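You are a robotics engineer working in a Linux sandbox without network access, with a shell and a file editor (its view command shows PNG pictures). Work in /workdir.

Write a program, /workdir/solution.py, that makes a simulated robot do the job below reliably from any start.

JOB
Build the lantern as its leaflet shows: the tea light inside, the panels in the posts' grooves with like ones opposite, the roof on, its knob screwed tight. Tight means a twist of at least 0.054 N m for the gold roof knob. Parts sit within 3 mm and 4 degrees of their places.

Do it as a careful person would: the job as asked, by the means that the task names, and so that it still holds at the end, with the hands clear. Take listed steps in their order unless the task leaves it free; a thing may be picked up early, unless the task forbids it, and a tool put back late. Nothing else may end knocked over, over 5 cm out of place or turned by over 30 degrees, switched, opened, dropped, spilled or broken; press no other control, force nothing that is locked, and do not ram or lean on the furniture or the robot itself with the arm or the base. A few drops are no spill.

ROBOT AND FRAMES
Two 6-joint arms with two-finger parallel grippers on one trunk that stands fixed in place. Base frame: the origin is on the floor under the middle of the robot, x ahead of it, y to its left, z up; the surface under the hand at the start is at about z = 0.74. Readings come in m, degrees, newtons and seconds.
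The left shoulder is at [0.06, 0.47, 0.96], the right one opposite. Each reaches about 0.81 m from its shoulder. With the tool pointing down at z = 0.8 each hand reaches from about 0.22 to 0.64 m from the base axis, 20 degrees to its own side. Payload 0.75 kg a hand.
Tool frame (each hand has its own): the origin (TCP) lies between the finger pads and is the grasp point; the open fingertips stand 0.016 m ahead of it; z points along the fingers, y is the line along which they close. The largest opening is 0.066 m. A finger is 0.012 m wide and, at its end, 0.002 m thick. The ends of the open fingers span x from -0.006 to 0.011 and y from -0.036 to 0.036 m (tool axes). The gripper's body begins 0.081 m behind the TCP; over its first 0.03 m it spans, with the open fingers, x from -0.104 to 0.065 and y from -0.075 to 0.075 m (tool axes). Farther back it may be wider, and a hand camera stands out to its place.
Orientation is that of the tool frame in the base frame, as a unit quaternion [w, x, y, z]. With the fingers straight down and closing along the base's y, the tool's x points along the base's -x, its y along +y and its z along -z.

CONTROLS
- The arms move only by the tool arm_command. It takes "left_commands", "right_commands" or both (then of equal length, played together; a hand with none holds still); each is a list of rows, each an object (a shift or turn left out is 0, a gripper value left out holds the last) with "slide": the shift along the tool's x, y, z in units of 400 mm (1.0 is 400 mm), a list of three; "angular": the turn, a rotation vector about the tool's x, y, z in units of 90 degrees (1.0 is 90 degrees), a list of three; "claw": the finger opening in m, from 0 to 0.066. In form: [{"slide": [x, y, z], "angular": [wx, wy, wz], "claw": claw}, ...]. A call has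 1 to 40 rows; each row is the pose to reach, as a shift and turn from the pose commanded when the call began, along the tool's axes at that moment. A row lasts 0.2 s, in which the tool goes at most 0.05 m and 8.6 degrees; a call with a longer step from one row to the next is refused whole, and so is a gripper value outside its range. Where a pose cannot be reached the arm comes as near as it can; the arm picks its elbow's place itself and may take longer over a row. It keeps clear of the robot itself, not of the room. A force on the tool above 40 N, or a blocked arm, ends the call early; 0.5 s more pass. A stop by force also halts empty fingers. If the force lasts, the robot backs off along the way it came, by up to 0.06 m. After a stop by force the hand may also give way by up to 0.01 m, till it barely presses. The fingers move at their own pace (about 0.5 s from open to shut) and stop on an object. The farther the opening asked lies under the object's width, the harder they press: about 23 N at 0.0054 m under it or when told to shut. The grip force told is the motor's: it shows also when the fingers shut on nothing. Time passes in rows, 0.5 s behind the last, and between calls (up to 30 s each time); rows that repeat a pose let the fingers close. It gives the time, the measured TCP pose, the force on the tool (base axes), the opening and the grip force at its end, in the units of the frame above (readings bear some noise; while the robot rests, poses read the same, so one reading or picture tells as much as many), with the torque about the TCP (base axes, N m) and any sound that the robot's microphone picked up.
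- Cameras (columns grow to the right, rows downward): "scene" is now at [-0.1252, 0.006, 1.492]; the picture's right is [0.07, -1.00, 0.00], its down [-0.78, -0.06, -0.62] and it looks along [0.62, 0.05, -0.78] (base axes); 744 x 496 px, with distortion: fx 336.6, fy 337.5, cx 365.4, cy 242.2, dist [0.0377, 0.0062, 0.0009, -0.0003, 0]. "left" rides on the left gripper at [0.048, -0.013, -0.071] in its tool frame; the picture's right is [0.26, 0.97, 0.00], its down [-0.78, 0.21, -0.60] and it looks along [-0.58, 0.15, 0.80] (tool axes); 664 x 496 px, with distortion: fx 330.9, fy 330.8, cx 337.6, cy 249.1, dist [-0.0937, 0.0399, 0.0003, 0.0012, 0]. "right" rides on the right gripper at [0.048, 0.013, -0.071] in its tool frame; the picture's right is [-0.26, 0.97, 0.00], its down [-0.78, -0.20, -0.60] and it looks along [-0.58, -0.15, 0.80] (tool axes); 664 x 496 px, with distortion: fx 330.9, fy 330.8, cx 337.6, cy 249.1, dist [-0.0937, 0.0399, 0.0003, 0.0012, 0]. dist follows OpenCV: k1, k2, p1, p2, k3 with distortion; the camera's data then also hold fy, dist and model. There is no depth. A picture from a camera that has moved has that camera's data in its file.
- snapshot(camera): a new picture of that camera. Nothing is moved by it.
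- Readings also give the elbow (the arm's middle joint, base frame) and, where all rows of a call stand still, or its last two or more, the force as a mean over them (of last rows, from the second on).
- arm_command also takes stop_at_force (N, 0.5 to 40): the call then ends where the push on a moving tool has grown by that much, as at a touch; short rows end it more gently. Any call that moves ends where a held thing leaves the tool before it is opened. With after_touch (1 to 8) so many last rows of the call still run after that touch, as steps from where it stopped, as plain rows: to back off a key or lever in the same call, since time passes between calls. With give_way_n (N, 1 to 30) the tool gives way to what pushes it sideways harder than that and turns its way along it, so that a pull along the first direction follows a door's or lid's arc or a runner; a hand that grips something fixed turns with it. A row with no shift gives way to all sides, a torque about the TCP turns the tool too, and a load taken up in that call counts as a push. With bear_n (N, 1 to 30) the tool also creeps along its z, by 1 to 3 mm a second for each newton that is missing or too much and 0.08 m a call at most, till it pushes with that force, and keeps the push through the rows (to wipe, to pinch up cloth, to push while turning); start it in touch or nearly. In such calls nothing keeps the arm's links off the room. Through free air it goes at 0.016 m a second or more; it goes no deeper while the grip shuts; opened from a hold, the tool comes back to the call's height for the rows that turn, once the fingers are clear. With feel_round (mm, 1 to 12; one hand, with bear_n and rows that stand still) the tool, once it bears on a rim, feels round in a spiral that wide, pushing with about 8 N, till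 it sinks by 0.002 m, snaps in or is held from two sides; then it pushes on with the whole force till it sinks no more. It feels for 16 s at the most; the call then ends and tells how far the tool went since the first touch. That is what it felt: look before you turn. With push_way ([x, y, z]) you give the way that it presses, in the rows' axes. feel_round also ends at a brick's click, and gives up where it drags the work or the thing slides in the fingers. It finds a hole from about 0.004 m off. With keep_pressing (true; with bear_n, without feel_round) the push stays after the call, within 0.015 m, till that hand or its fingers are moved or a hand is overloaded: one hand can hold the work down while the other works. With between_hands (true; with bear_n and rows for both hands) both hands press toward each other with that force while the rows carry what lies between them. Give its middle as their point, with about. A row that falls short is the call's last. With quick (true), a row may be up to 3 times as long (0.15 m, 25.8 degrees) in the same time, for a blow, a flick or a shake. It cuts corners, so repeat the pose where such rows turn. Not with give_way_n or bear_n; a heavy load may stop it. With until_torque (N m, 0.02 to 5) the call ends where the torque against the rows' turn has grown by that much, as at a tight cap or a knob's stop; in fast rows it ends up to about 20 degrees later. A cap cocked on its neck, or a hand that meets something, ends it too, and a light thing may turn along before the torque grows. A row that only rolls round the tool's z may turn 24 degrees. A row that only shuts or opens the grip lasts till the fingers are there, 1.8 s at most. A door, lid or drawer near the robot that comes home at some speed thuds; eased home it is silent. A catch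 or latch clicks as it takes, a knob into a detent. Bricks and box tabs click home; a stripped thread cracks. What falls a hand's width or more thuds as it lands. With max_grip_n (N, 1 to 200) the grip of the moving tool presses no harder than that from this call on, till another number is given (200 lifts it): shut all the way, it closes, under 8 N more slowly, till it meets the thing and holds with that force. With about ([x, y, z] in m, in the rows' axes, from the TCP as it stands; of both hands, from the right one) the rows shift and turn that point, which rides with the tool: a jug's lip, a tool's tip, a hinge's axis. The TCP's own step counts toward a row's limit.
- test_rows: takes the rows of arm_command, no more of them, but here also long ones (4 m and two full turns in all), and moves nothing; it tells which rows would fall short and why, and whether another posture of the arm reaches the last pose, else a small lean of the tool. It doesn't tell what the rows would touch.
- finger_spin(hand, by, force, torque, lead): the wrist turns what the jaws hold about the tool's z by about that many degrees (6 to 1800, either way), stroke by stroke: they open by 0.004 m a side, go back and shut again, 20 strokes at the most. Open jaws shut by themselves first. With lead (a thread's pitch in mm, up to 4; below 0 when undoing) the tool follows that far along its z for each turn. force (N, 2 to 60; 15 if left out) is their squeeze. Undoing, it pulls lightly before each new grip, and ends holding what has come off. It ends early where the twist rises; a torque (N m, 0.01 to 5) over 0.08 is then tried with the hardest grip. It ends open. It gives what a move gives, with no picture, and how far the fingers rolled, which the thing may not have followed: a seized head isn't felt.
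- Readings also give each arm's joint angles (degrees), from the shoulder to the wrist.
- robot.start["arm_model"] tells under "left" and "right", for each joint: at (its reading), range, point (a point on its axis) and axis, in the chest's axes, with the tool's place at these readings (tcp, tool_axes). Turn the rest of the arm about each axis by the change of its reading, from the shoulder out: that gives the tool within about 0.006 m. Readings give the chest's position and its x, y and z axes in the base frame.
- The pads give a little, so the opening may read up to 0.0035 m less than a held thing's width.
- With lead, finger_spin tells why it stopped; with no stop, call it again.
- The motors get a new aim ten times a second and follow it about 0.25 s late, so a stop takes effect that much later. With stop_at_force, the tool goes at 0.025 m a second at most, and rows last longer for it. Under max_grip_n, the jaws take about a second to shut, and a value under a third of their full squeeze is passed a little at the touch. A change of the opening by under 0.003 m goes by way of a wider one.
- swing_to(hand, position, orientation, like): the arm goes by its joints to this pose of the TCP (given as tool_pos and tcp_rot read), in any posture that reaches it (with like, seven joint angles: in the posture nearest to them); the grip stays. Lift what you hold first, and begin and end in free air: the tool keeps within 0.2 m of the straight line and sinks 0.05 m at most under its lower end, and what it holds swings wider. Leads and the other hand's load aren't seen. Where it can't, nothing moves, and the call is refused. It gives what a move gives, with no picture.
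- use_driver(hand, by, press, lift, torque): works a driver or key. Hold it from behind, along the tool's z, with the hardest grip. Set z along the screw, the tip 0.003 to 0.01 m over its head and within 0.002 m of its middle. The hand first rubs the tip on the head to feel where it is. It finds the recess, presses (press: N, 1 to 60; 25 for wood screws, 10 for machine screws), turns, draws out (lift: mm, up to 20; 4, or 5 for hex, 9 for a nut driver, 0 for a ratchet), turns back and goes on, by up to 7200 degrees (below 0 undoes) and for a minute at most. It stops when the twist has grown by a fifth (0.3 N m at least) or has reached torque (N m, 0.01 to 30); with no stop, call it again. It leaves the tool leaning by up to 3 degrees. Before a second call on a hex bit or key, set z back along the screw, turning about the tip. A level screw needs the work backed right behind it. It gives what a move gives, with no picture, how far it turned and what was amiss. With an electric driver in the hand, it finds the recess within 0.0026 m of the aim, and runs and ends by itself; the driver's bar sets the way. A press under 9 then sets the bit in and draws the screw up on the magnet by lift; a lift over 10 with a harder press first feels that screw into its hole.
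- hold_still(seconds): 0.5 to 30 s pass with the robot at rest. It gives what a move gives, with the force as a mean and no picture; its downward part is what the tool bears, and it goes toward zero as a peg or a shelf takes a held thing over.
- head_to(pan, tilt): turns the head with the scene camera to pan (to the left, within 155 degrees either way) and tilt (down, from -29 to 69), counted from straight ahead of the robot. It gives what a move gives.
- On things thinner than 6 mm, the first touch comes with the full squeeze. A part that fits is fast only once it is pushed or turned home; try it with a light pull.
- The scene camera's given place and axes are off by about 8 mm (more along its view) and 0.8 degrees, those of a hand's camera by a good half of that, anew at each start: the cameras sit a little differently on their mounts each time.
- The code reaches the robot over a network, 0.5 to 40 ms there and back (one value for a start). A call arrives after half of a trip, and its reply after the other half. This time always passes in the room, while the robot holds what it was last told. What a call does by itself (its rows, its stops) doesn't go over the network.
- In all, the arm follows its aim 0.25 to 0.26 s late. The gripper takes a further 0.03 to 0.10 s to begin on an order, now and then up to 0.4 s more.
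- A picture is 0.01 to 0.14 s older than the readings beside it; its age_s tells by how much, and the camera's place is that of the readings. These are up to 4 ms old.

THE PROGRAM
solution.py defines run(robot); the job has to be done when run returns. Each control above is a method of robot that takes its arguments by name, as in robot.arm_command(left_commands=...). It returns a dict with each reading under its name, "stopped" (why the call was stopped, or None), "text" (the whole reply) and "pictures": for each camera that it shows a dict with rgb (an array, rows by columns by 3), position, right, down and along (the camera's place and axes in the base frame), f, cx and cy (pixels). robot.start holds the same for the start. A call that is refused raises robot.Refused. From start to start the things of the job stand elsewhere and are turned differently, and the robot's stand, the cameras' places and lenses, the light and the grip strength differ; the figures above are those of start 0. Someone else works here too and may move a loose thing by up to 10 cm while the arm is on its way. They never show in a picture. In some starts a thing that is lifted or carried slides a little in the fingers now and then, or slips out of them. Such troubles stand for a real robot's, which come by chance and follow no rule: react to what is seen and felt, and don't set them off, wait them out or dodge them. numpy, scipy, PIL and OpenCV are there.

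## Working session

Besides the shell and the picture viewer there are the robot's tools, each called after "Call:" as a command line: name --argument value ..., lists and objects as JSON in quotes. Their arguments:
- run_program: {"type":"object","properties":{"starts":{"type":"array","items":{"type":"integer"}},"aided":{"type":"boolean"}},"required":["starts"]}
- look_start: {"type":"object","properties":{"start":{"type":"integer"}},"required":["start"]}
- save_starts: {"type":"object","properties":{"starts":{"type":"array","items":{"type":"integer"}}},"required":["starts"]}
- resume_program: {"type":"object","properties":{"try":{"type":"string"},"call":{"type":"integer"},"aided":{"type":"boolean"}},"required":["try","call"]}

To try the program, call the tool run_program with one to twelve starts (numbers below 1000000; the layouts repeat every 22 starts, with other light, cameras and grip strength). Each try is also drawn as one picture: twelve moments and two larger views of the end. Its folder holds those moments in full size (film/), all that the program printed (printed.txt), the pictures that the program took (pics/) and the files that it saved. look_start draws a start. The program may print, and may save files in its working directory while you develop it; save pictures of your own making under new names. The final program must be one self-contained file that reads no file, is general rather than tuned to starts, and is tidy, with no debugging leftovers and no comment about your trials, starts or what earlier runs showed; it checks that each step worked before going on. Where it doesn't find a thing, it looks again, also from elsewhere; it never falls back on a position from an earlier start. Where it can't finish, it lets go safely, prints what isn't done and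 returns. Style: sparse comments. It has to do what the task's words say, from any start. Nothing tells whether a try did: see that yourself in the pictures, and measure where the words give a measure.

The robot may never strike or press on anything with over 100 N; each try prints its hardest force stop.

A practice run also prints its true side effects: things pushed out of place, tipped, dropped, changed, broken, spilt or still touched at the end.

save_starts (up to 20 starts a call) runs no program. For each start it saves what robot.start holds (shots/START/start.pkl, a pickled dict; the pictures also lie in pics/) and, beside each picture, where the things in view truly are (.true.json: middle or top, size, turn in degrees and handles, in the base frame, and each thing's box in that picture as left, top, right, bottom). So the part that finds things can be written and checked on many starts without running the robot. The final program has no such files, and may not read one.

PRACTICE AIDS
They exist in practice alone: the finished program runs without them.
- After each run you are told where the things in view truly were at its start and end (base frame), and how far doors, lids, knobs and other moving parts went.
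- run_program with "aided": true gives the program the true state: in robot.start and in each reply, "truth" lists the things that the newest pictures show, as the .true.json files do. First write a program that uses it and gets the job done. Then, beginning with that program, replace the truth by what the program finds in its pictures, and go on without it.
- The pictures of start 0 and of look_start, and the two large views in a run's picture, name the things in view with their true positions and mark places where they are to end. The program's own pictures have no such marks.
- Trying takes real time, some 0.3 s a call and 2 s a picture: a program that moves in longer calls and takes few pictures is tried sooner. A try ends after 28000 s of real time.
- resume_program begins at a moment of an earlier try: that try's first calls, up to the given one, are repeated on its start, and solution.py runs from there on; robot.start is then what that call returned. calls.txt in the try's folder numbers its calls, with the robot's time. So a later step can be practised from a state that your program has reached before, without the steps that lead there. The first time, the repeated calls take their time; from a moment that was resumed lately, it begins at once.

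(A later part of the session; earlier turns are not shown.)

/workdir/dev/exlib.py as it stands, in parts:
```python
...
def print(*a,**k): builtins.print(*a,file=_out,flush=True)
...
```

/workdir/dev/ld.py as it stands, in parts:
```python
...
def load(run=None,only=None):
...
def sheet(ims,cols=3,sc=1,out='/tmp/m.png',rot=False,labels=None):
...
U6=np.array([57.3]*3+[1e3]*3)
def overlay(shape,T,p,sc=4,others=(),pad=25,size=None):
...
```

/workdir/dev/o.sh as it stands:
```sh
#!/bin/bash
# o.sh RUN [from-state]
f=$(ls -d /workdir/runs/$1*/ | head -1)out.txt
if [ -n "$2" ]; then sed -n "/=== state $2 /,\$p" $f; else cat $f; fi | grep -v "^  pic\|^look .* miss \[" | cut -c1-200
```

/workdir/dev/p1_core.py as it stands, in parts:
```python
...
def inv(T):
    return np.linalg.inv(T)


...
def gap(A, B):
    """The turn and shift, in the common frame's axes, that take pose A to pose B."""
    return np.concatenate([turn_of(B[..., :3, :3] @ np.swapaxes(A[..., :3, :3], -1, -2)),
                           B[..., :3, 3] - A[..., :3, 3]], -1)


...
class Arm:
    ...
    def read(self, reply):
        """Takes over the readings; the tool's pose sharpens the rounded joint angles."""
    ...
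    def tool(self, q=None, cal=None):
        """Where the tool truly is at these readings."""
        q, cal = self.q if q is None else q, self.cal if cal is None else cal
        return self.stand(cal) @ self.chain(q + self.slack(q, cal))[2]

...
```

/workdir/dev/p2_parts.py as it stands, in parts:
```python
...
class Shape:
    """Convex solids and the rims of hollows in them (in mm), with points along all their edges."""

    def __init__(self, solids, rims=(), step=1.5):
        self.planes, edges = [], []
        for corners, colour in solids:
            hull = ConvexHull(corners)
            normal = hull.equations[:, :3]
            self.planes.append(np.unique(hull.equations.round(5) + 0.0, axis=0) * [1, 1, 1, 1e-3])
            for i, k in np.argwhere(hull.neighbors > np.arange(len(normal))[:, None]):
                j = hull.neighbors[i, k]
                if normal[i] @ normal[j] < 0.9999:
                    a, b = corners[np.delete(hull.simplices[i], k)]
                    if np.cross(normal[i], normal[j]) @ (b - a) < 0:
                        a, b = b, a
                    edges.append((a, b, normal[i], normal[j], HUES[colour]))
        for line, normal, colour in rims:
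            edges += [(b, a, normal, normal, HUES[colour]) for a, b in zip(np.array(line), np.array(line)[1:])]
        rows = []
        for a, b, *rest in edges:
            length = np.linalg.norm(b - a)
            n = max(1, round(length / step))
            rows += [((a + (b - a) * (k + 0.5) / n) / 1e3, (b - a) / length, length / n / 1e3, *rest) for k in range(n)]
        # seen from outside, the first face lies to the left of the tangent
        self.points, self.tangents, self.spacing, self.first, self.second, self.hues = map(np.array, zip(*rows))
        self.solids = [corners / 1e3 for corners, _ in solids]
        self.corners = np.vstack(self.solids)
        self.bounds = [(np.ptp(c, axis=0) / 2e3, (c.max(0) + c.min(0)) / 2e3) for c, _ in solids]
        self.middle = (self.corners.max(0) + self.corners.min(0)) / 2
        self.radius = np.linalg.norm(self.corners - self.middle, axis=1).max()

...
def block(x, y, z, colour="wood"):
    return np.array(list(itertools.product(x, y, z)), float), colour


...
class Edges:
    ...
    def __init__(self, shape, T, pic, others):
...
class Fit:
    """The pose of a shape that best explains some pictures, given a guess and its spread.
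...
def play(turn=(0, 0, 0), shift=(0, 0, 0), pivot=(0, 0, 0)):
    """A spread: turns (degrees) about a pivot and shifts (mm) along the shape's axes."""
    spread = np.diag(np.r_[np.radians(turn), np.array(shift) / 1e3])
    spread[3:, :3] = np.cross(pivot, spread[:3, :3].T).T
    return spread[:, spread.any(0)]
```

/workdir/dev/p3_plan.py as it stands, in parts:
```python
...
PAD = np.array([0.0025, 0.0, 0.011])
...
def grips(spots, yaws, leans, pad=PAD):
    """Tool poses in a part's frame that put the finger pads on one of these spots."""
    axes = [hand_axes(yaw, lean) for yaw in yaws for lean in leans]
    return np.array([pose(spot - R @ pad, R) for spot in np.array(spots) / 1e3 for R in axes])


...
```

```bash
cd /workdir/dev; ./o.sh 028 post2 | cut -c1-150 | head -190
```

```text
=== state post2 call 134 t 223.7
plan post 2.052 [ -90.21 -294.91    1.    -89.28    0.16] -> [81.77 42.39  5.    0.12  0.  ] lean -20.0 q [ 37.  29.  90. -16.  44.  46.] [ 0.  0. 88.
close fit [ -89.56 -294.61    1.    -89.57    0.01] 0.684 271.319
  hover [-0.11 -0.31 -0.6 ] [1. 1. 3.]
width 15.2 [-0.13 -0.18  0.27  0.    0.44  0.2 ]
  hover [-0.22  0.04 -3.06] [2. 1. 3.]
    TRUE post(43 41 z29 y-1 t1) 
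held fit [-0.29 -0.37  0.76 -0.3   0.76  0.19] 0.892 360.999
refit [ 0.    0.    0.01 -0.19 -0.09  0.  ] 0.986 65.0
  hover [-2.19 -0.33 -0.3 ] [2. 0. 3.]
  hover [ 0.93  0.06 -0.9 ] [1. 1. 3.]
  hover [-0.05 -1.01  0.43] [2. 1. 3.]
  hover [1.2  1.22 0.2 ] [2. 2. 2.]
  hover [-0.03  0.21  0.71] [3. 1. 2.]
  carry 13.0 [-0.15  0.06  0.08 -0.89 -0.32 -0.57] [-2. -1.  3.] 15.2
  carry 7.0 [ 0.1  -0.03  0.16  0.35  0.21  0.29] [2. 1. 2.] 15.2
  press 3 [ 0.21 -0.04  0.21  0.26  0.2  -0.14] [-0. -0.  8.]
    TRUE post(42 -41 z5 y-89 t0) post(41 43 z5 y2 t0) 
check post [-0.11 -0.15  0.73  0.2  -0.5   0.16] 0.882 254.233
=== state post3 call 162 t 260.2
plan panel 1.887 [ 100.3  -150.09    0.     -0.11    1.45] -> [-2.33  0.1  18.    0.14  0.  ] lean -15.0 q [ 27.  19. 106.  19.  48. -75.] [ 0.  0. 78
close fit [ 100.22 -149.86   -0.     -0.06    3.79] 0.941 120.967
  hover [-0.74  1.34  0.26] [ 2. -0.  2.]
  hover [ 0.03 -1.07 -0.87] [ 2. -0.  2.]
width 1.4 [ 0.12  0.04 -0.22 -0.2   0.79  0.34]
  hover [ 0.24 -0.99  1.7 ] [2. 0. 4.]
    TRUE panel(-42 1 z124 y-89 t0) 
held fit [-0.13  0.32 -0.11  0.12 -0.54  4.23] 0.902 146.647
refit [0. 0. 0. 0. 0. 0.] 0.0 0.0
refit [ 0.06 -0.14 -0.44 -0.23 -0.01  0.  ] 0.946 81.056
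  hover [ 0.34 -0.65 -0.13] [2. 0. 4.]
  hover [-1.34 -0.95  0.37] [ 1. -0.  4.]
  hover [ 1.6   0.57 -0.29] [1. 0. 2.]
  hover [-0.54  1.03  0.27] [ 1. -0.  4.]
  hover [ 0.02 -0.01 -0.36] [0. 1. 4.]
  carry 113.0 [ 0.09  0.08 -0.04 -0.76  0.81 -0.05] [2. 0. 3.] 1.4
    TRUE panel(-44 -1 z117 y-89 t0) 
held fit [-0.16  0.33  0.11  0.24 -0.09  2.01] 0.886 146.237
refit [0. 0. 0. 0. 0. 0.] 0.0 0.0
refit [ 0.01 -0.13 -0.43 -0.16 -0.    0.  ] 0.933 66.829
slip 2.424 [ 0.    0.   -0.08  0.05  0.05  0.  ]
  carry 130.0 [-0.2   0.15  0.37 -0.46  0.52 -0.04] [-0. -0. -4.] 1.4
  hover [0.38 0.66 0.04] [2. 1. 3.]
    TRUE panel(-43 -3 z132 y-89 t1) 
held fit [-0.1   0.18  0.05  0.14 -0.06  1.14] 0.879 149.85
refit [0. 0. 0. 0. 0. 0.] 0.0 0.0
refit [ 0.09 -0.04 -0.74 -0.32  0.02  0.  ] 0.979 84.497
  hover [-1.03 -0.3  -0.29] [1. 1. 3.]
  hover [ 0.05  0.16 -0.43] [ 2. -0.  3.]
  carry 113.0 [-0.05  0.14  0.12 -0.57  0.5  -1.26] [1. 1. 3.] 1.4
    TRUE panel(-44 -2 z119 y-89 t1) 
held fit [-0.03  0.17  0.06  0.24 -0.03  0.52] 0.892 146.485
refit [0. 0. 0. 0. 0. 0.] 0.0 0.0
refit [ 0.07 -0.1  -0.51 -0.17 -0.01  0.  ] 0.953 71.548
slip 0.727 [ 0.    0.   -0.04  0.02  0.    0.  ]
  carry 98.0 [ 0.17 -0.18 -0.11 -0.02 -0.91  0.48] [2. 0. 3.] 1.4
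  carry 78.0 [-0.13 -0.01 -0.26 -1.45 -1.05 -1.01] [1. 0. 3.] 1.4
  carry 48.0 [-0.06 -0.   -0.07 -1.53 -1.12 -1.39] [2. 2. 4.] 1.4
  carry 20.0 [ 0.13  0.03 -0.12 -0.81  0.09  1.45] [1. 2. 3.] 1.4
  press 3 [ 0.26 -0.14 -0.23 -0.88  0.19 -1.96] [2. 2. 4.]
    TRUE post(-43 -41 z5 y-180 t0) post(-42 43 z5 y90 t0) post(41 -42 z5 y-90 t0) post(42 41 z5 y1 t0) panel(-42 1 z18 y-91 t0) 
check panel [ 0.08 -0.01 -0.57 -0.   -0.   -0.01] 0.995 42.986
=== state panel0 call 206 t 305.3
plan panel 2.413 [100.41 150.16   0.     0.03   1.39] -> [81.67  0.3  18.    0.14  0.  ] lean -30.0 q [ 17.  30.  91.  36.  54. -94.] [ 0.  0. 84.]
close fit [100.77 149.43   0.01  -0.32   3.28] 0.988 103.145
  hover [1.86 0.6  1.43] [-2. -1.  1.]
  hover [-1.07  1.4  -0.49] [0. 0. 2.]
  hover [-1.45 -0.94 -1.13] [ 3. -0.  3.]
width 1.6 [ 0.14 -0.1  -0.23  1.18  1.01  0.23]
  hover [ 0.25 -1.11  2.58] [ 1. -0.  2.]
    TRUE panel(41 1 z123 y-90 t0) 
held fit [-0.14  0.05 -0.07 -1.13 -0.54  4.7 ] 0.902 131.166
refit [0. 0. 0. 0. 0. 0.] 0.0 0.0
refit [ 0.06 -0.11 -0.08 -0.03 -0.03  0.  ] 0.96 90.817
  hover [-1.69 -0.47 -0.09] [ 2. -1.  2.]
  hover [ 1.01  0.76 -1.55] [1. 1. 3.]
  hover [ 0.08  1.19 -0.83] [ 2. -0.  3.]
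  hover [ 0.56  0.72 -0.46] [ 2. -0.  3.]
  hover [-0.52  0.78 -0.13] [2. 1. 3.]
  carry 113.0 [ 0.05 -0.07 -0.03  0.1   1.37 -0.12] [1. 0. 3.] 1.6
    TRUE panel(42 -2 z116 y-90 t0) 
held fit [-0.14  0.17  0.03 -0.12 -0.07  1.5 ] 0.945 121.124
refit [0. 0. 0. 0. 0. 0.] 0.0 0.0
refit [ 0.1   0.01 -0.07 -0.21 -0.02  0.  ] 0.953 110.545
slip 1.789 [ 0.    0.   -0.06  0.03 -0.03  0.  ]
  carry 98.0 [ 0.1  -0.13 -0.06  0.87  0.62 -0.31] [2. 1. 3.] 1.6
  carry 78.0 [ 0.17 -0.17  0.    2.22 -0.17  0.31] [2. 1. 2.] 1.6
  carry 48.0 [ 0.03 -0.26  0.02  1.32  0.54  1.24] [ 2. -1.  2.] 1.6
  carry 20.0 [ 0.14 -0.16  0.03 -0.63  1.1  -0.14] [-0. -0.  2.] 1.6
  press 3 [ 0.2  -0.29 -0.04  0.05  1.63  0.36] [2. 0. 8.]
    TRUE post(42 41 z5 y0 t0) panel(41 -1 z18 y-90 t0) 
check panel [ 0.05 -0.55 -0.3  -0.15 -0.   -0.32] 0.972 42.488
=== state panel1 call 242 t 341.9
plan panel 1.871 [  60.4  -270.02    0.      0.33    1.67] -> [ 39.77 -41.8   18.    90.14   0.  ] lean -15.0 q [ 29.  17. 107. -10.  41.  35.] [ 0.  
close fit [  60.56 -268.8     0.     -0.13    3.76] 0.792 153.309
  hover [ 0.16 -0.47  1.78] [2. 1. 3.]
  hover [0.25 0.45 0.24] [ 1. -0.  2.]
width 1.4 [-0.12  0.06 -0.04 -0.53 -0.25 -0.59]
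  hover [ 0.56 -0.48  0.79] [2. 0. 2.]
    TRUE panel(-1 -41 z126 y0 t0) 
held fit [ 0.3  -0.51 -0.16 -1.16 -0.26  0.51] 0.838 156.807
refit [ 0.28 -0.15  0.37 -0.11 -0.46  0.  ] 0.715 49.535
refit [0. 0. 0. 0. 0. 0.] 0.0 0.0
  hover [ 1.24 -0.34 -1.44] [2. 0. 2.]
  hover [-0.67  0.83  0.87] [1. 0. 3.]
  hover [-0.39  0.98 -0.54] [ 2. -0.  4.]
  hover [ 0.04 -0.52  0.47] [1. 0. 3.]
  hover [-0.6  -0.27  1.74] [-0. -0.  1.]
  carry 113.0 [ 0.12 -0.15  0.07  0.43  0.95  0.69] [1. 1. 3.] 1.4
    TRUE post(-43 -41 z5 y-180 t1) panel(-1 -41 z114 y-1 t0) 
held fit [-0.01 -0.08 -0.02 -0.12 -0.06  0.11] 0.84 149.853
refit [ 0.19 -0.15  0.32 -0.12 -0.52  0.  ] 0.762 47.896
refit [0. 0. 0. 0. 0. 0.] 0.0 0.0
slip 0.199 [ 0.    0.    0.09 -0.01  0.06  0.  ]
  carry 98.0 [ 0.17  0.05 -0.26  0.95 -0.1   0.78] [2. 1. 3.] 1.4
  carry 78.0 [ 0.2  -0.21  0.01  0.85  0.99  1.53] [2. 0. 3.] 1.4
  carry 48.0 [ 0.13  0.03  0.17 -0.72  0.43 -0.53] [0. 0. 2.] 1.4
  carry 20.0 [-0.05  0.07  0.41  0.98  0.88  0.03] [ 2. -0.  3.] 1.4
  press 3 [-0.14  0.14  0.41  0.76  0.62  0.01] [0. 0. 6.]
    TRUE post(-42 43 z5 y89 t0) post(41 -42 z5 y-91 t0) panel(42 -1 z18 y-90 t0) panel(-1 -42 z18 y-1 t0) panel(-42 2 z18 y-91 t0) 
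check panel [-0.05  0.07  0.53  0.    0.01 -0.03] 0.982 44.0
=== state panel2 call 277 t 385.4
plan panel 2.629 [ 60.49 270.35   0.    -0.27   1.63] -> [ 39.57  42.2   18.   -89.86   0.  ] lean -30.0 q [ 43.  21. 106. -35.  34.  68.] [ 0.  0. 84
close fit [ 60.32 268.94  -0.01  -0.37   3.84] 0.998 94.457
  hover [ 0.27 -0.98 -0.63] [2. 1. 2.]
width 1.6 [ 0.21 -0.24  0.13  0.08  1.14  0.13]
  hover [0.22 0.31 0.14] [2. 0. 3.]
    TRUE panel(-1 -41 z18 y-1 t0) panel(-0 42 z125 y-181 t1) 
held fit [ 0.28  1.13  0.15  1.42 -0.16  0.14] 0.775 144.87
refit [0. 0. 0. 0. 0. 0.] 0.0 0.0
refit [ 0.05 -0.21 -1.7  -0.07 -0.31  0.  ] 0.786 84.561
  hover [ 0.93 -0.59  1.68] [ 0. -1.  1.]
  hover [-0.24  0.19 -0.87] [0. 0. 2.]
  carry 113.0 [-0.1  -0.2   0.02  0.76 -1.18 -0.09] [0. 2. 3.] 1.6
    TRUE post(-42 43 z5 y89 t1) panel(-43 1 z18 y-90 t0) panel(1 41 z113 y-180 t1) 
held fit [-0.58 -0.24 -0.01 -1.83 -0.3   5.38] 0.759 153.516
refit [0. 0. 0. 0. 0. 0.] 0.0 0.0
refit [ 0.03 -0.16 -0.95 -0.03 -0.16  0.  ] 0.773 102.768
slip 5.813 [0.   0.   0.08 0.07 0.05 0.  ]
  carry 130.0 [ 0.11  0.29 -0.18 -0.88 -0.06 -0.89] [-0. -1. -4.] 1.6
  hover [-0.89  0.66  0.51] [2. 0. 3.]
    TRUE post(-42 43 z5 y88 t0) panel(-42 -0 z18 y-90 t0) panel(-2 42 z129 y-181 t1) 
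held fit [-0.15 -0.1  -0.03 -0.75 -0.18  2.12] 0.792 170.965
refit [0. 0. 0. 0. 0. 0.] 0.0 0.0
refit [ 0.11 -0.25 -1.89 -0.09 -0.26  0.  ] 0.775 91.42
  hover [ 0.35  0.16 -1.59] [0. 2. 3.]
  hover [ 0.3  -0.5  -0.95] [1. 1. 3.]
  hover [0.2  0.18 0.13] [1. 1. 3.]
  carry 113.0 [ 0.29  0.03 -0.01  0.62  1.57 -0.51] [1. 1. 4.] 1.6
    TRUE panel(-4 44 z118 y-181 t0) 
held fit [-0.05 -0.21 -0.02 -0.59 -0.1   1.07] 0.762 165.975
refit [0. 0. 0. 0. 0. 0.] 0.0 0.0
refit [-0.09 -0.19 -1.58 -0.07 -0.54  0.  ] 0.776 69.373
slip 1.291 [0.   0.   0.07 0.07 0.04 0.  ]
  carry 98.0 [ 0.67 -1.33  0.32  6.1   3.86  8.89] [2. 0. 9.] 1.7
  carry 130.0 [ 0.16 -0.13 -0.16 -0.52  0.82 -1.42] [-0.  0. -4.] 1.4
  hover [-0.25 -1.76  0.76] [1. 2. 3.]
    TRUE post(-41 43 z5 y89 t0) panel(-11 45 z127 y-181 t9) 
held fit [-0.02  8.76 -0.12  9.14 -0.13 -8.71] 0.803 169.955
refit [0. 0. 0. 0. 0. 0.] 0.0 0.0
refit [ 0.05 -0.21 -1.86 -0.09 -0.36  0.  ] 0.771 70.84
  hover [ 1.62  1.42 -0.18] [1. 1. 3.]
  hover [-0.99 -0.02  0.78] [1. 1. 3.]
  hover [-1.08 -0.1   0.52] [1. 0. 4.]
  hover [ 0.05 -0.49  1.63] [ 1. -1.  2.]
  hover [ 0.51 -0.67 -1.08] [1. 1. 3.]
  carry 113.0 [ 0.12 -0.34  0.44  0.34  0.84  1.16] [-0.  1.  4.] 1.4
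    TRUE panel(-7 44 z118 y-181 t1) 
held fit [ 0.04  0.02 -0.05  0.15  0.01 -0.12] 0.739 175.238
refit [0. 0. 0. 0. 0. 0.] 0.0 0.0
refit [ 0.08 -0.28 -1.36 -0.14 -0.27  0.  ] 0.628 52.84
slip 0.202 [ 0.    0.   -0.03 -0.1  -0.02  0.  ]
  carry 98.0 [ 0.28 -0.95  0.34  4.7   1.26  6.53] [3. 3. 9.] 1.8
  carry 130.0 [ 0.17 -0.19 -0.45  0.16  0.06 -1.09] [ 1. -1. -6.] 1.3
  hover [0.62 0.24 1.12] [1. 1. 3.]
    TRUE post(-42 -42 z5 y-180 t0) post(42 -42 z5 y-90 t0) post(42 42 z5 y0 t0) panel(42 0 z18 y-90 t0) panel(1 -42 z18 y0 t0) panel(-42 -1 z18 y-90 t
held fit [ 1.8  10.56  0.92 13.26  0.65 -8.81] 0.71 111.688
refit [0. 0. 0. 0. 0. 0.] 0.0 0.0
refit [ 0.2   0.04 -1.91  0.03 -0.42  0.  ] 0.683 62.199
  hover [0.91 0.34 1.14] [-1. -2.  1.]
  hover [-0.98 -1.03 -0.7 ] [1. 1. 2.]
  hover [-0.09  0.77 -0.16] [-0.  0.  2.]
  hover [0.22 0.5  1.05] [-0.  0.  2.]
  hover [-0.44  0.67 -1.3 ] [0. 1. 3.]
  carry 113.0 [-0.17  0.1   0.05 -0.12 -0.28 -1.22] [1. 0. 2.] 1.3
    TRUE panel(-11 41 z115 y-178 t5) 
held fit [-0.04  3.18  0.09  3.31  0.25 -3.64] 0.798 93.29
refit [0. 0. 0. 0. 0. 0.] 0.0 0.0
refit [ 0.11  0.02 -0.8   0.06 -0.11  0.  ] 0.618 44.679
slip 5.423 [ 0.    0.    0.28 -0.    0.18  0.  ]
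```

```bash
cd /workdir/dev; grep -B2 -A1 "held fit" ../runs/028_start0/out.txt | grep "pic\|held" | paste - - | cut -c1-90 | sed -n 6,18p; cat > /tmp/a.py <<'EOF'
from ld import *
import sys
P=load('028',[int(a) for a in sys.argv[1:]])
ims=[]
for n,p in P.items():
    tr=[t for t in p.truth if 'panel' in t['name'] and t['centre'][2]>0.85][0]
    print(n,tr)
    ims.append(p.rgb[::-1,::-1][170:496,200:460].copy())
sheet(ims,4,1.6)
EOF
PYTHONPATH=. python3 /tmp/a.py 28 34 38 42
```

```text
  pic 20	held fit [-0.13  0.32 -0.11  0.12 -0.54  4.23] 0.902 146.647
  pic 21	held fit [-0.16  0.33  0.11  0.24 -0.09  2.01] 0.886 146.237
  pic 22	held fit [-0.1   0.18  0.05  0.14 -0.06  1.14] 0.879 149.85
  pic 23	held fit [-0.03  0.17  0.06  0.24 -0.03  0.52] 0.892 146.485
  pic 26	held fit [-0.14  0.05 -0.07 -1.13 -0.54  4.7 ] 0.902 131.166
  pic 27	held fit [-0.14  0.17  0.03 -0.12 -0.07  1.5 ] 0.945 121.124
  pic 30	held fit [ 0.3  -0.51 -0.16 -1.16 -0.26  0.51] 0.838 156.807
  pic 31	held fit [-0.01 -0.08 -0.02 -0.12 -0.06  0.11] 0.84 149.853
  pic 34	held fit [ 0.28  1.13  0.15  1.42 -0.16  0.14] 0.775 144.87
  pic 35	held fit [-0.58 -0.24 -0.01 -1.83 -0.3   5.38] 0.759 153.516
  pic 36	held fit [-0.15 -0.1  -0.03 -0.75 -0.18  2.12] 0.792 170.965
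  pic 37	held fit [-0.05 -0.21 -0.02 -0.59 -0.1   1.07] 0.762 165.975
  pic 38	held fit [-0.02  8.76 -0.12  9.14 -0.13 -8.71] 0.803 169.955Traceback (most recent call last):
  File "/tmp/a.py", line 1, in <module>
    from ld import *
  File "/workdir/dev/ld.py", line 4, in <module>
    exec(compile(_src,'/tmp/all_%d.py'%os.getpid(),'exec'))
    ~~~~^^^^^^^^^^^^^^^^^^^^^^^^^^^^^^^^^^^^^^^^^^^^^^^^^^^
  File "/tmp/all_3104.py", line 5, in <module>
    import cv2
ModuleNotFoundError: No module named 'cv2'
```

```bash
cd /workdir/dev; cat > x1.py <<'EOF'
from ld import *
P=load('028',[20,26,30,35])
ims=[]
for n,p in P.items():
    tr=[t for t in p.truth if 'panel' in t['name'] and t['centre'][2]>0.85][0]
    print(n,tr)
    im=p.rgb[::-1,::-1][170:496,250:430].copy(); ims.append((255*(im/255.)**0.7).astype(np.uint8))
sheet(ims,4,2.2)
EOF
python3 x1.py; which python3; echo $PYTHONPATH
```

```text
20 {'name': 'white snowflake panel', 'centre': [0.419, -0.233, 0.924], 'size': [0.077, 0.003, 0.096], 'yaw': -89.0, 'tilt': 0, 'foot_top_z': [0.876, 0.972]}
26 {'name': 'white snowflake panel', 'centre': [0.502, -0.232, 0.923], 'size': [0.077, 0.003, 0.096], 'yaw': -89.0, 'tilt': 0, 'foot_top_z': [0.875, 0.971]}
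30 {'name': 'red star panel', 'centre': [0.461, -0.275, 0.926], 'size': [0.077, 0.003, 0.096], 'yaw': 1.0, 'tilt': 0, 'foot_top_z': [0.878, 0.974]}
35 {'name': 'red star panel', 'centre': [0.461, -0.193, 0.914], 'size': [0.077, 0.003, 0.096], 'yaw': -179.0, 'tilt': 1, 'foot_top_z': [0.865, 0.962]}
/bin/python3
```

View /tmp/m.png

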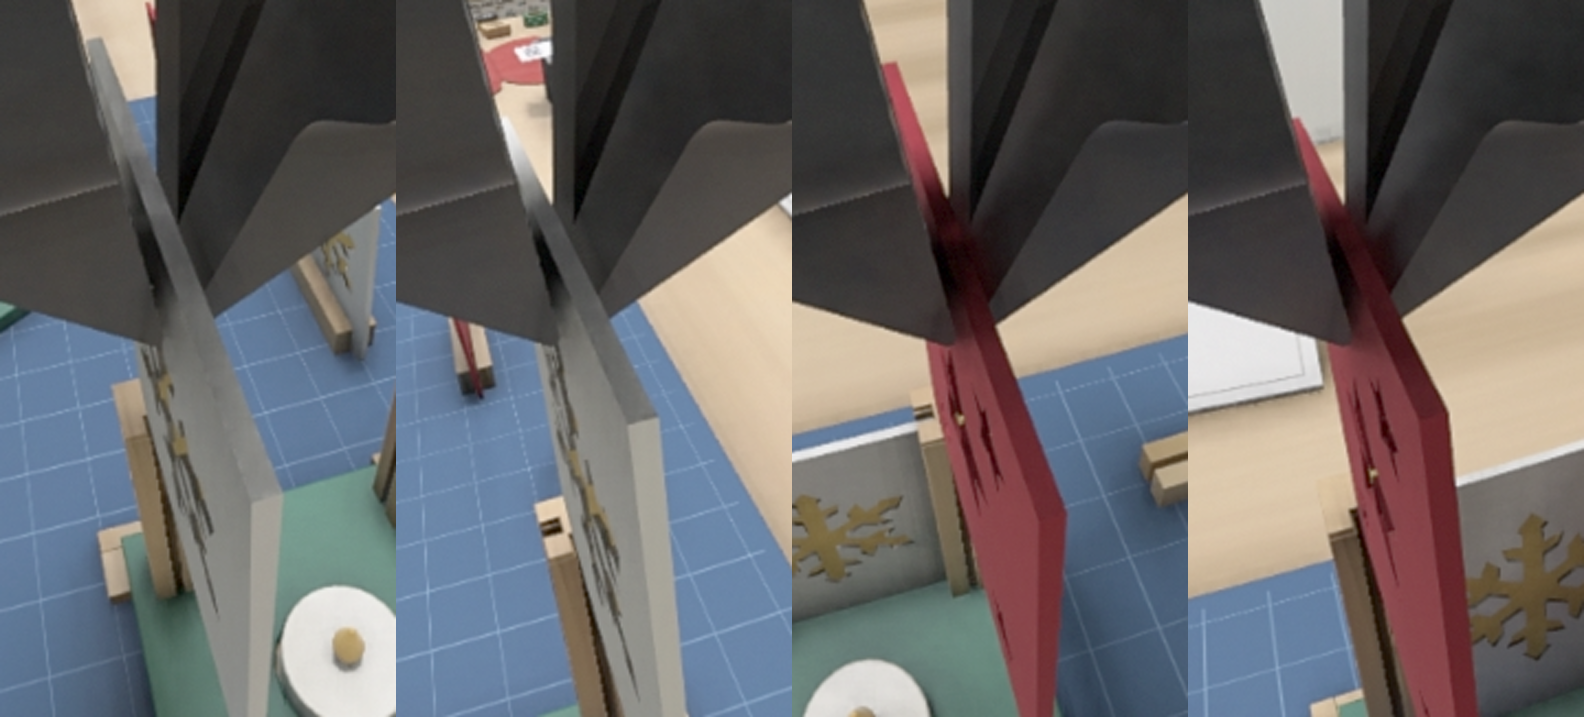

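```bash
cd /workdir/dev; python3 - <<'EOF'
s=open('p2_parts.py').read()
s=s.replace("def __init__(self, solids, rims=(), step=1.5):","def __init__(self, solids, rims=(), step=1.5, fewest=1):")
s=s.replace("n = max(1, round(length / step))","n = max(fewest, round(length / step))")
open('p2_parts.py','w').write(s)
EOF
cat > x1.py <<'EOF'
from ld import *
P=load('028',[20,21,26,27,30,31,34,35])
cfg={20:(78,15,'white'),21:(78,15,'white'),26:(84,30,'white'),27:(84,30,'white'),30:(84,15,'red'),31:(84,15,'red'),34:(84,30,'red'),35:(84,30,'red')}
def shp(c,th,few):
    outline = ((35.5, 0), (38.5, 6), (38.5, 96))
    return Shape([(np.array([(x, s * y, z) for x in (-th/2, th/2) for s in (-1, 1) for y, z in outline]), c)],fewest=few)
ims=[]
for th,few in ((3,1),(3,6),(2.8,6),(3.2,6)):
  print(th,few)
  for n,p in P.items():
    z,lean,c=cfg[n]; hold=inv(grips([(0,0,z)],[90],[lean])[0]); S=shp(c,th,few)
    R,pp=hold[:3,:3],hold[:3,3]
    to_part = np.block([[R.T, np.zeros((3, 3))], [-R.T @ np.cross(np.eye(3), pp), R.T]])
    f=Fit(S,p.tool@hold,to_part@play((1.2,2.5,1.2),(3,0.6,3),PAD),[p])
    print(' ',n,gap(hold,inv(p.tool)@f.T)*U6,round(f.support,2),round(f.T[2,3]*1e3,1),[t['foot_top_z'][0]*1e3-752 for t in p.truth if 'panel' in t['name'] and t['centre'][2]>0.85])
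    if (th,few)==(3,6) and n in(20,26,30,35): ims.append(overlay(S,f.T,p,size=800))
sheet(ims,4,1)
EOF
python3 x1.py
```

```text
3 1
  20 [-0.29  0.69 -0.02  1.29 -0.64  6.33] 0.91 118.0 [124.0]
  21 [-0.28  0.62 -0.02  1.17 -0.64  6.32] 0.89 111.0 [117.0]
  26 [-0.27  0.15 -0.05 -0.37 -0.63  5.72] 0.93 118.9 [123.0]
  27 [-0.24  0.2  -0.04 -0.24 -0.62  5.57] 0.95 111.9 [116.0]
  30 [ 0.3  -0.53 -0.17 -1.1  -0.26 -0.03] 0.83 125.3 [126.0]
  31 [-0.34  0.14 -0.08 -0.99 -0.68  7.48] 0.83 106.3 [114.0]
  34 [-0.41  0.73  0.1  -0.17 -0.63  7.  ] 0.81 120.4 [125.0]
  35 [-0.43  0.8   0.14 -0.04 -0.59  6.99] 0.78 108.1 [113.0]
3 6
  20 [-0.28  0.68 -0.03  1.27 -0.65  6.26] 0.89 118.0 [124.0]
  21 [-0.21  0.42 -0.08  0.95 -0.58  5.39] 0.87 111.9 [117.0]
  26 [-0.27  0.22 -0.04 -0.28 -0.62  5.68] 0.92 118.9 [123.0]
  27 [-0.25  0.25 -0.04 -0.2  -0.63  5.62] 0.93 111.8 [116.0]
  30 [ 0.3  -0.56 -0.16 -1.13 -0.26 -0.05] 0.83 125.3 [126.0]
  31 [ 0.28 -0.67 -0.21 -1.33 -0.31  0.14] 0.81 113.5 [114.0]
  34 [-0.41  0.78  0.1  -0.12 -0.64  6.97] 0.78 120.4 [125.0]
  35 [-0.43  0.83  0.14  0.01 -0.59  6.89] 0.76 108.1 [113.0]
2.8 6
  20 [-0.2   0.74  0.04  1.75 -0.42  4.1 ] 0.9 120.0 [124.0]
  21 [-0.18  0.66  0.02  1.64 -0.4   3.98] 0.88 113.1 [117.0]
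  26 [-0.14  0.2  -0.03  0.33 -0.39  3.32] 0.95 120.6 [123.0]
  27 [-0.13  0.22 -0.03  0.4  -0.38  3.22] 0.94 113.6 [116.0]
  30 [ 0.1  -0.74 -0.28 -1.54 -0.22  0.55] 0.84 124.8 [126.0]
  31 [ 0.09 -0.79 -0.3  -1.63 -0.27  0.63] 0.84 113.1 [114.0]
  34 [-0.25  0.81  0.11  0.73 -0.37  4.19] 0.8 122.3 [125.0]
  35 [-0.28  0.87  0.15  0.84 -0.33  4.18] 0.77 110.0 [113.0]
3.2 6
  20 [ 0.37 -0.26 -0.2   0.58 -0.41  0.4 ] 0.85 123.9 [124.0]
  21 [ 0.38 -0.33 -0.21  0.43 -0.4   0.48] 0.86 116.8 [117.0]
  26 [ 0.24  0.33  0.03  0.91 -0.45  1.99] 0.84 121.5 [123.0]
  27 [ 0.24  0.43  0.05  1.08 -0.46  2.09] 0.85 114.2 [116.0]
  30 [ 0.4  -0.75 -0.2  -1.48 -0.38  0.23] 0.86 125.1 [126.0]
  31 [ 0.39 -0.79 -0.23 -1.58 -0.42  0.34] 0.85 113.4 [114.0]
  34 [ 0.22  1.22  0.21  2.14 -0.33  1.56] 0.75 123.9 [125.0]
  35 [ 0.17  1.27  0.24  2.16 -0.3   1.84] 0.71 111.3 [113.0]
```

View /tmp/m.png

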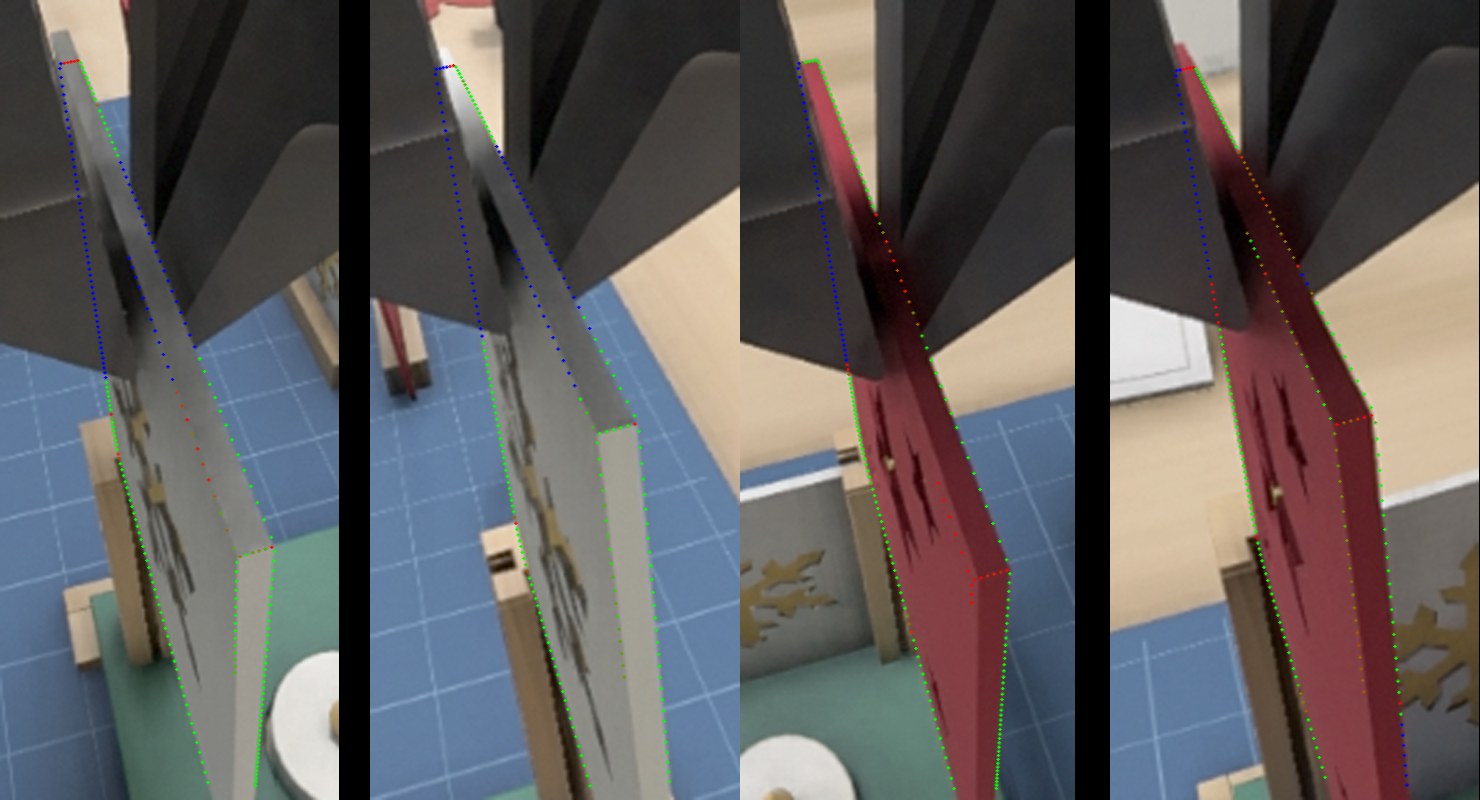

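```bash
cd /workdir/dev; cat > x1.py <<'EOF'
from ld import *
P=load('028',[20,21,26,27,30,31,34,35])
cfg={20:(78,15,'white'),21:(78,15,'white'),26:(84,30,'white'),27:(84,30,'white'),30:(84,15,'red'),31:(84,15,'red'),34:(84,30,'red'),35:(84,30,'red')}
def shp(c,ch,few):
    pts=[(x, s * (y-i), z+i*np.sign(48-z)) for xx,i in ((1.5-ch,0),(1.5,ch)) for x in (-xx,xx) for s in (-1, 1) for y, z in ((35.5, 0), (38.5, 6), (38.5, 96))]
    return Shape([(np.array(pts), c)],fewest=few)
ims=[]
for th,few in ((0.05,6),(0.2,6),(0.35,6),(0.5,6)):
  print(th,few)
  for n,p in P.items():
    z,lean,c=cfg[n]; hold=inv(grips([(0,0,z)],[90],[lean])[0]); S=shp(c,th,few)
    R,pp=hold[:3,:3],hold[:3,3]
    to_part = np.block([[R.T, np.zeros((3, 3))], [-R.T @ np.cross(np.eye(3), pp), R.T]])
    f=Fit(S,p.tool@hold,to_part@play((1.2,2.5,1.2),(3,0.6,3),PAD),[p])
    print(' ',n,gap(hold,inv(p.tool)@f.T)*U6,round(f.support,2),round(f.T[2,3]*1e3,1),[t['foot_top_z'][0]*1e3-752 for t in p.truth if 'panel' in t['name'] and t['centre'][2]>0.85])
p=P[26]; im=p.rgb[::-1,::-1][340:400,335:385]; p=P[30]; im2=p.rgb[::-1,::-1][380:440,335:385]
sheet([im,im2],2,10)
EOF
python3 x1.py
```

```text
0.05 6
  20 [ 0.28 -0.05 -0.15  1.04 -0.29  0.03] 0.96 124.1 [124.0]
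  21 [ 0.28 -0.11 -0.16  0.92 -0.28  0.06] 0.96 117.1 [117.0]
  26 [ 0.25  0.13 -0.02  0.97 -0.3   0.59] 0.96 122.7 [123.0]
  27 [ 0.24  0.21 -0.01  1.07 -0.3   0.72] 0.97 115.4 [116.0]
  30 [ 0.3  -0.53 -0.15 -1.01 -0.25 -0.15] 0.88 125.4 [126.0]
  31 [ 0.28 -0.6  -0.19 -1.15 -0.3  -0.01] 0.87 113.6 [114.0]
  34 [ 0.16  1.16  0.2   2.23 -0.2   0.89] 0.85 124.5 [125.0]
  35 [ 0.11  1.15  0.21  2.15 -0.19  1.16] 0.82 111.9 [113.0]
0.2 6
  20 [ 0.09  0.4  -0.05  1.55 -0.37  1.81] 0.93 122.3 [124.0]
  21 [ 0.05  0.44 -0.02  1.53 -0.39  2.37] 0.93 114.7 [117.0]
  26 [ 0.21  0.17 -0.01  1.03 -0.29  0.6 ] 0.97 122.6 [123.0]
  27 [ 0.22  0.19 -0.01  1.08 -0.29  0.6 ] 0.97 115.5 [116.0]
  30 [ 0.28 -0.48 -0.16 -0.86 -0.24 -0.27] 0.87 125.4 [126.0]
  31 [ 0.27 -0.59 -0.19 -1.04 -0.29 -0.11] 0.87 113.7 [114.0]
  34 [ 0.29  0.81  0.09  2.08 -0.15 -0.6 ] 0.86 125.8 [125.0]
  35 [ 0.1   1.11  0.21  2.15 -0.17  0.95] 0.81 112.1 [113.0]
0.35 6
  20 [ 0.25  0.16 -0.13  1.5  -0.25 -0.3 ] 0.95 124.3 [124.0]
  21 [ 0.06  0.49 -0.01  1.71 -0.36  1.91] 0.94 115.1 [117.0]
  26 [ 0.2   0.16 -0.02  1.08 -0.27  0.38] 0.96 122.8 [123.0]
  27 [ 0.21  0.21 -0.01  1.18 -0.27  0.36] 0.97 115.7 [116.0]
  30 [ 0.27 -0.4  -0.15 -0.66 -0.22 -0.44] 0.87 125.5 [126.0]
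  31 [ 0.26 -0.51 -0.18 -0.82 -0.27 -0.29] 0.87 113.8 [114.0]
  34 [ 0.15  0.99  0.17  2.11 -0.17  0.39] 0.85 125.0 [125.0]
  35 [ 0.1   1.09  0.21  2.2  -0.14  0.64] 0.81 112.3 [113.0]
0.5 6
  20 [ 0.23  0.25 -0.12  1.71 -0.24 -0.46] 0.94 124.4 [124.0]
  21 [ 0.23  0.21 -0.11  1.62 -0.23 -0.42] 0.94 117.3 [117.0]
  26 [ 0.19  0.15 -0.01  1.11 -0.25  0.19] 0.96 122.9 [123.0]
  27 [ 0.2   0.19 -0.    1.2  -0.25  0.16] 0.97 115.8 [116.0]
  30 [ 0.25 -0.33 -0.13 -0.46 -0.2  -0.6 ] 0.88 125.7 [126.0]
  31 [ 0.24 -0.53 -0.16 -0.72 -0.25 -0.38] 0.87 113.8 [114.0]
  34 [ 0.23  0.86  0.12  2.18 -0.12 -0.69] 0.85 125.9 [125.0]
  35 [ 0.22  0.92  0.14  2.34 -0.08 -0.87] 0.82 113.6 [113.0]
```

View /tmp/m.png

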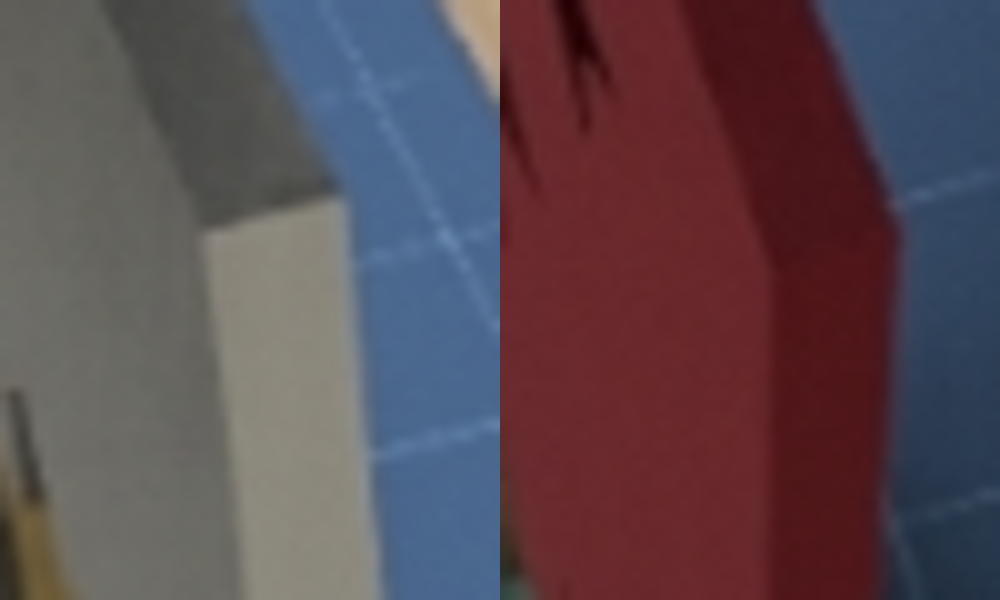

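```bash
cd /workdir/dev; cat > x1.py <<'EOF'
from ld import *
P=load('028',[20,21,26,27,30,31,34,35])
cfg={20:(78,15,'white'),21:(78,15,'white'),26:(84,30,'white'),27:(84,30,'white'),30:(84,15,'red'),31:(84,15,'red'),34:(84,30,'red'),35:(84,30,'red')}
def shp(c,th,few):
    outline = ((35.5, 0), (38.5, 6), (38.5, 96))
    return Shape([(np.array([(x, s * y, z) for x in (-th/2, th/2) for s in (-1, 1) for y, z in outline]), c)],fewest=few)
for th,few in ((2.3,6),(2.4,6),(2.5,6),(2.6,6)):
  print(th,few)
  for n,p in P.items():
    z,lean,c=cfg[n]; hold=inv(grips([(0,0,z)],[90],[lean])[0]); S=shp(c,th,few)
    R,pp=hold[:3,:3],hold[:3,3]
    to_part = np.block([[R.T, np.zeros((3, 3))], [-R.T @ np.cross(np.eye(3), pp), R.T]])
    f=Fit(S,p.tool@hold,to_part@play((1.2,2.5,1.2),(3,0.6,3),PAD),[p])
    print(' ',n,gap(hold,inv(p.tool)@f.T)*U6,round(f.support,2),round(f.T[2,3]*1e3,1),[t['foot_top_z'][0]*1e3-752 for t in p.truth if 'panel' in t['name'] and t['centre'][2]>0.85])
EOF
python3 x1.py
```

```text
2.3 6
  20 [ 0.04  0.82  0.15  2.89  0.17 -1.64] 0.92 125.2 [124.0]
  21 [ 0.04  0.77  0.15  2.8   0.18 -1.62] 0.9 118.2 [117.0]
  26 [ 0.17  0.34  0.03  2.32  0.25 -2.95] 0.96 125.1 [123.0]
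  27 [ 0.15  0.49  0.08  2.53  0.25 -2.74] 0.96 117.7 [116.0]
  30 [ 0.02  0.29  0.1   0.72  0.21 -1.72] 0.86 126.4 [126.0]
  31 [ 0.01  0.24  0.08  0.65  0.16 -1.64] 0.85 114.7 [114.0]
  34 [ 0.1   1.15  0.21  3.29  0.35 -2.79] 0.82 127.1 [125.0]
  35 [ 0.09  1.17  0.22  3.34  0.37 -2.86] 0.8 114.7 [113.0]
2.4 6
  20 [ 0.05  0.61  0.07  2.45  0.09 -1.2 ] 0.93 124.9 [124.0]
  21 [ 0.05  0.55  0.07  2.33  0.1  -1.17] 0.92 117.9 [117.0]
  26 [ 0.1   0.33  0.03  1.95  0.13 -1.65] 0.97 124.1 [123.0]
  27 [ 0.11  0.39  0.05  2.04  0.12 -1.61] 0.96 117.0 [116.0]
  30 [ 0.03  0.04  0.02  0.19  0.11 -1.18] 0.87 126.1 [126.0]
  31 [ 0.03  0.   -0.01  0.12  0.07 -1.13] 0.86 114.4 [114.0]
  34 [ 0.05  0.89  0.14  2.5   0.19 -1.55] 0.82 126.4 [125.0]
  35 [ 0.04  0.92  0.15  2.57  0.21 -1.61] 0.79 114.1 [113.0]
2.5 6
  20 [ 0.06  0.39 -0.01  1.96  0.   -0.74] 0.93 124.6 [124.0]
  21 [ 0.06  0.32 -0.03  1.82  0.01 -0.69] 0.91 117.5 [117.0]
  26 [ 0.05  0.19 -0.02  1.39 -0.01 -0.51] 0.97 123.4 [123.0]
  27 [ 0.06  0.22 -0.    1.46 -0.   -0.56] 0.97 116.3 [116.0]
  30 [ 0.05 -0.17 -0.07 -0.29  0.02 -0.74] 0.86 125.7 [126.0]
  31 [ 0.04 -0.21 -0.09 -0.36 -0.02 -0.69] 0.85 114.0 [114.0]
  34 [ 0.02  0.67  0.07  1.8   0.03 -0.4 ] 0.81 125.8 [125.0]
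  35 [-0.    0.74  0.1   1.96  0.07 -0.54] 0.79 113.5 [113.0]
2.6 6
  20 [ 0.07  0.18 -0.1   1.5  -0.09 -0.31] 0.92 124.3 [124.0]
  21 [ 0.07  0.13 -0.09  1.4  -0.08 -0.23] 0.92 117.2 [117.0]
  26 [ 0.01  0.05 -0.06  0.85 -0.14  0.54] 0.96 122.8 [123.0]
  27 [ 0.03  0.1  -0.04  0.97 -0.13  0.45] 0.96 115.7 [116.0]
  30 [ 0.06 -0.37 -0.14 -0.73 -0.06 -0.25] 0.86 125.4 [126.0]
  31 [ 0.05 -0.42 -0.17 -0.83 -0.11 -0.16] 0.86 113.7 [114.0]
  34 [-0.11  0.9   0.15  1.7  -0.08  1.37] 0.81 124.3 [125.0]
  35 [-0.13  0.97  0.18  1.82 -0.05  1.36] 0.77 111.9 [113.0]
```

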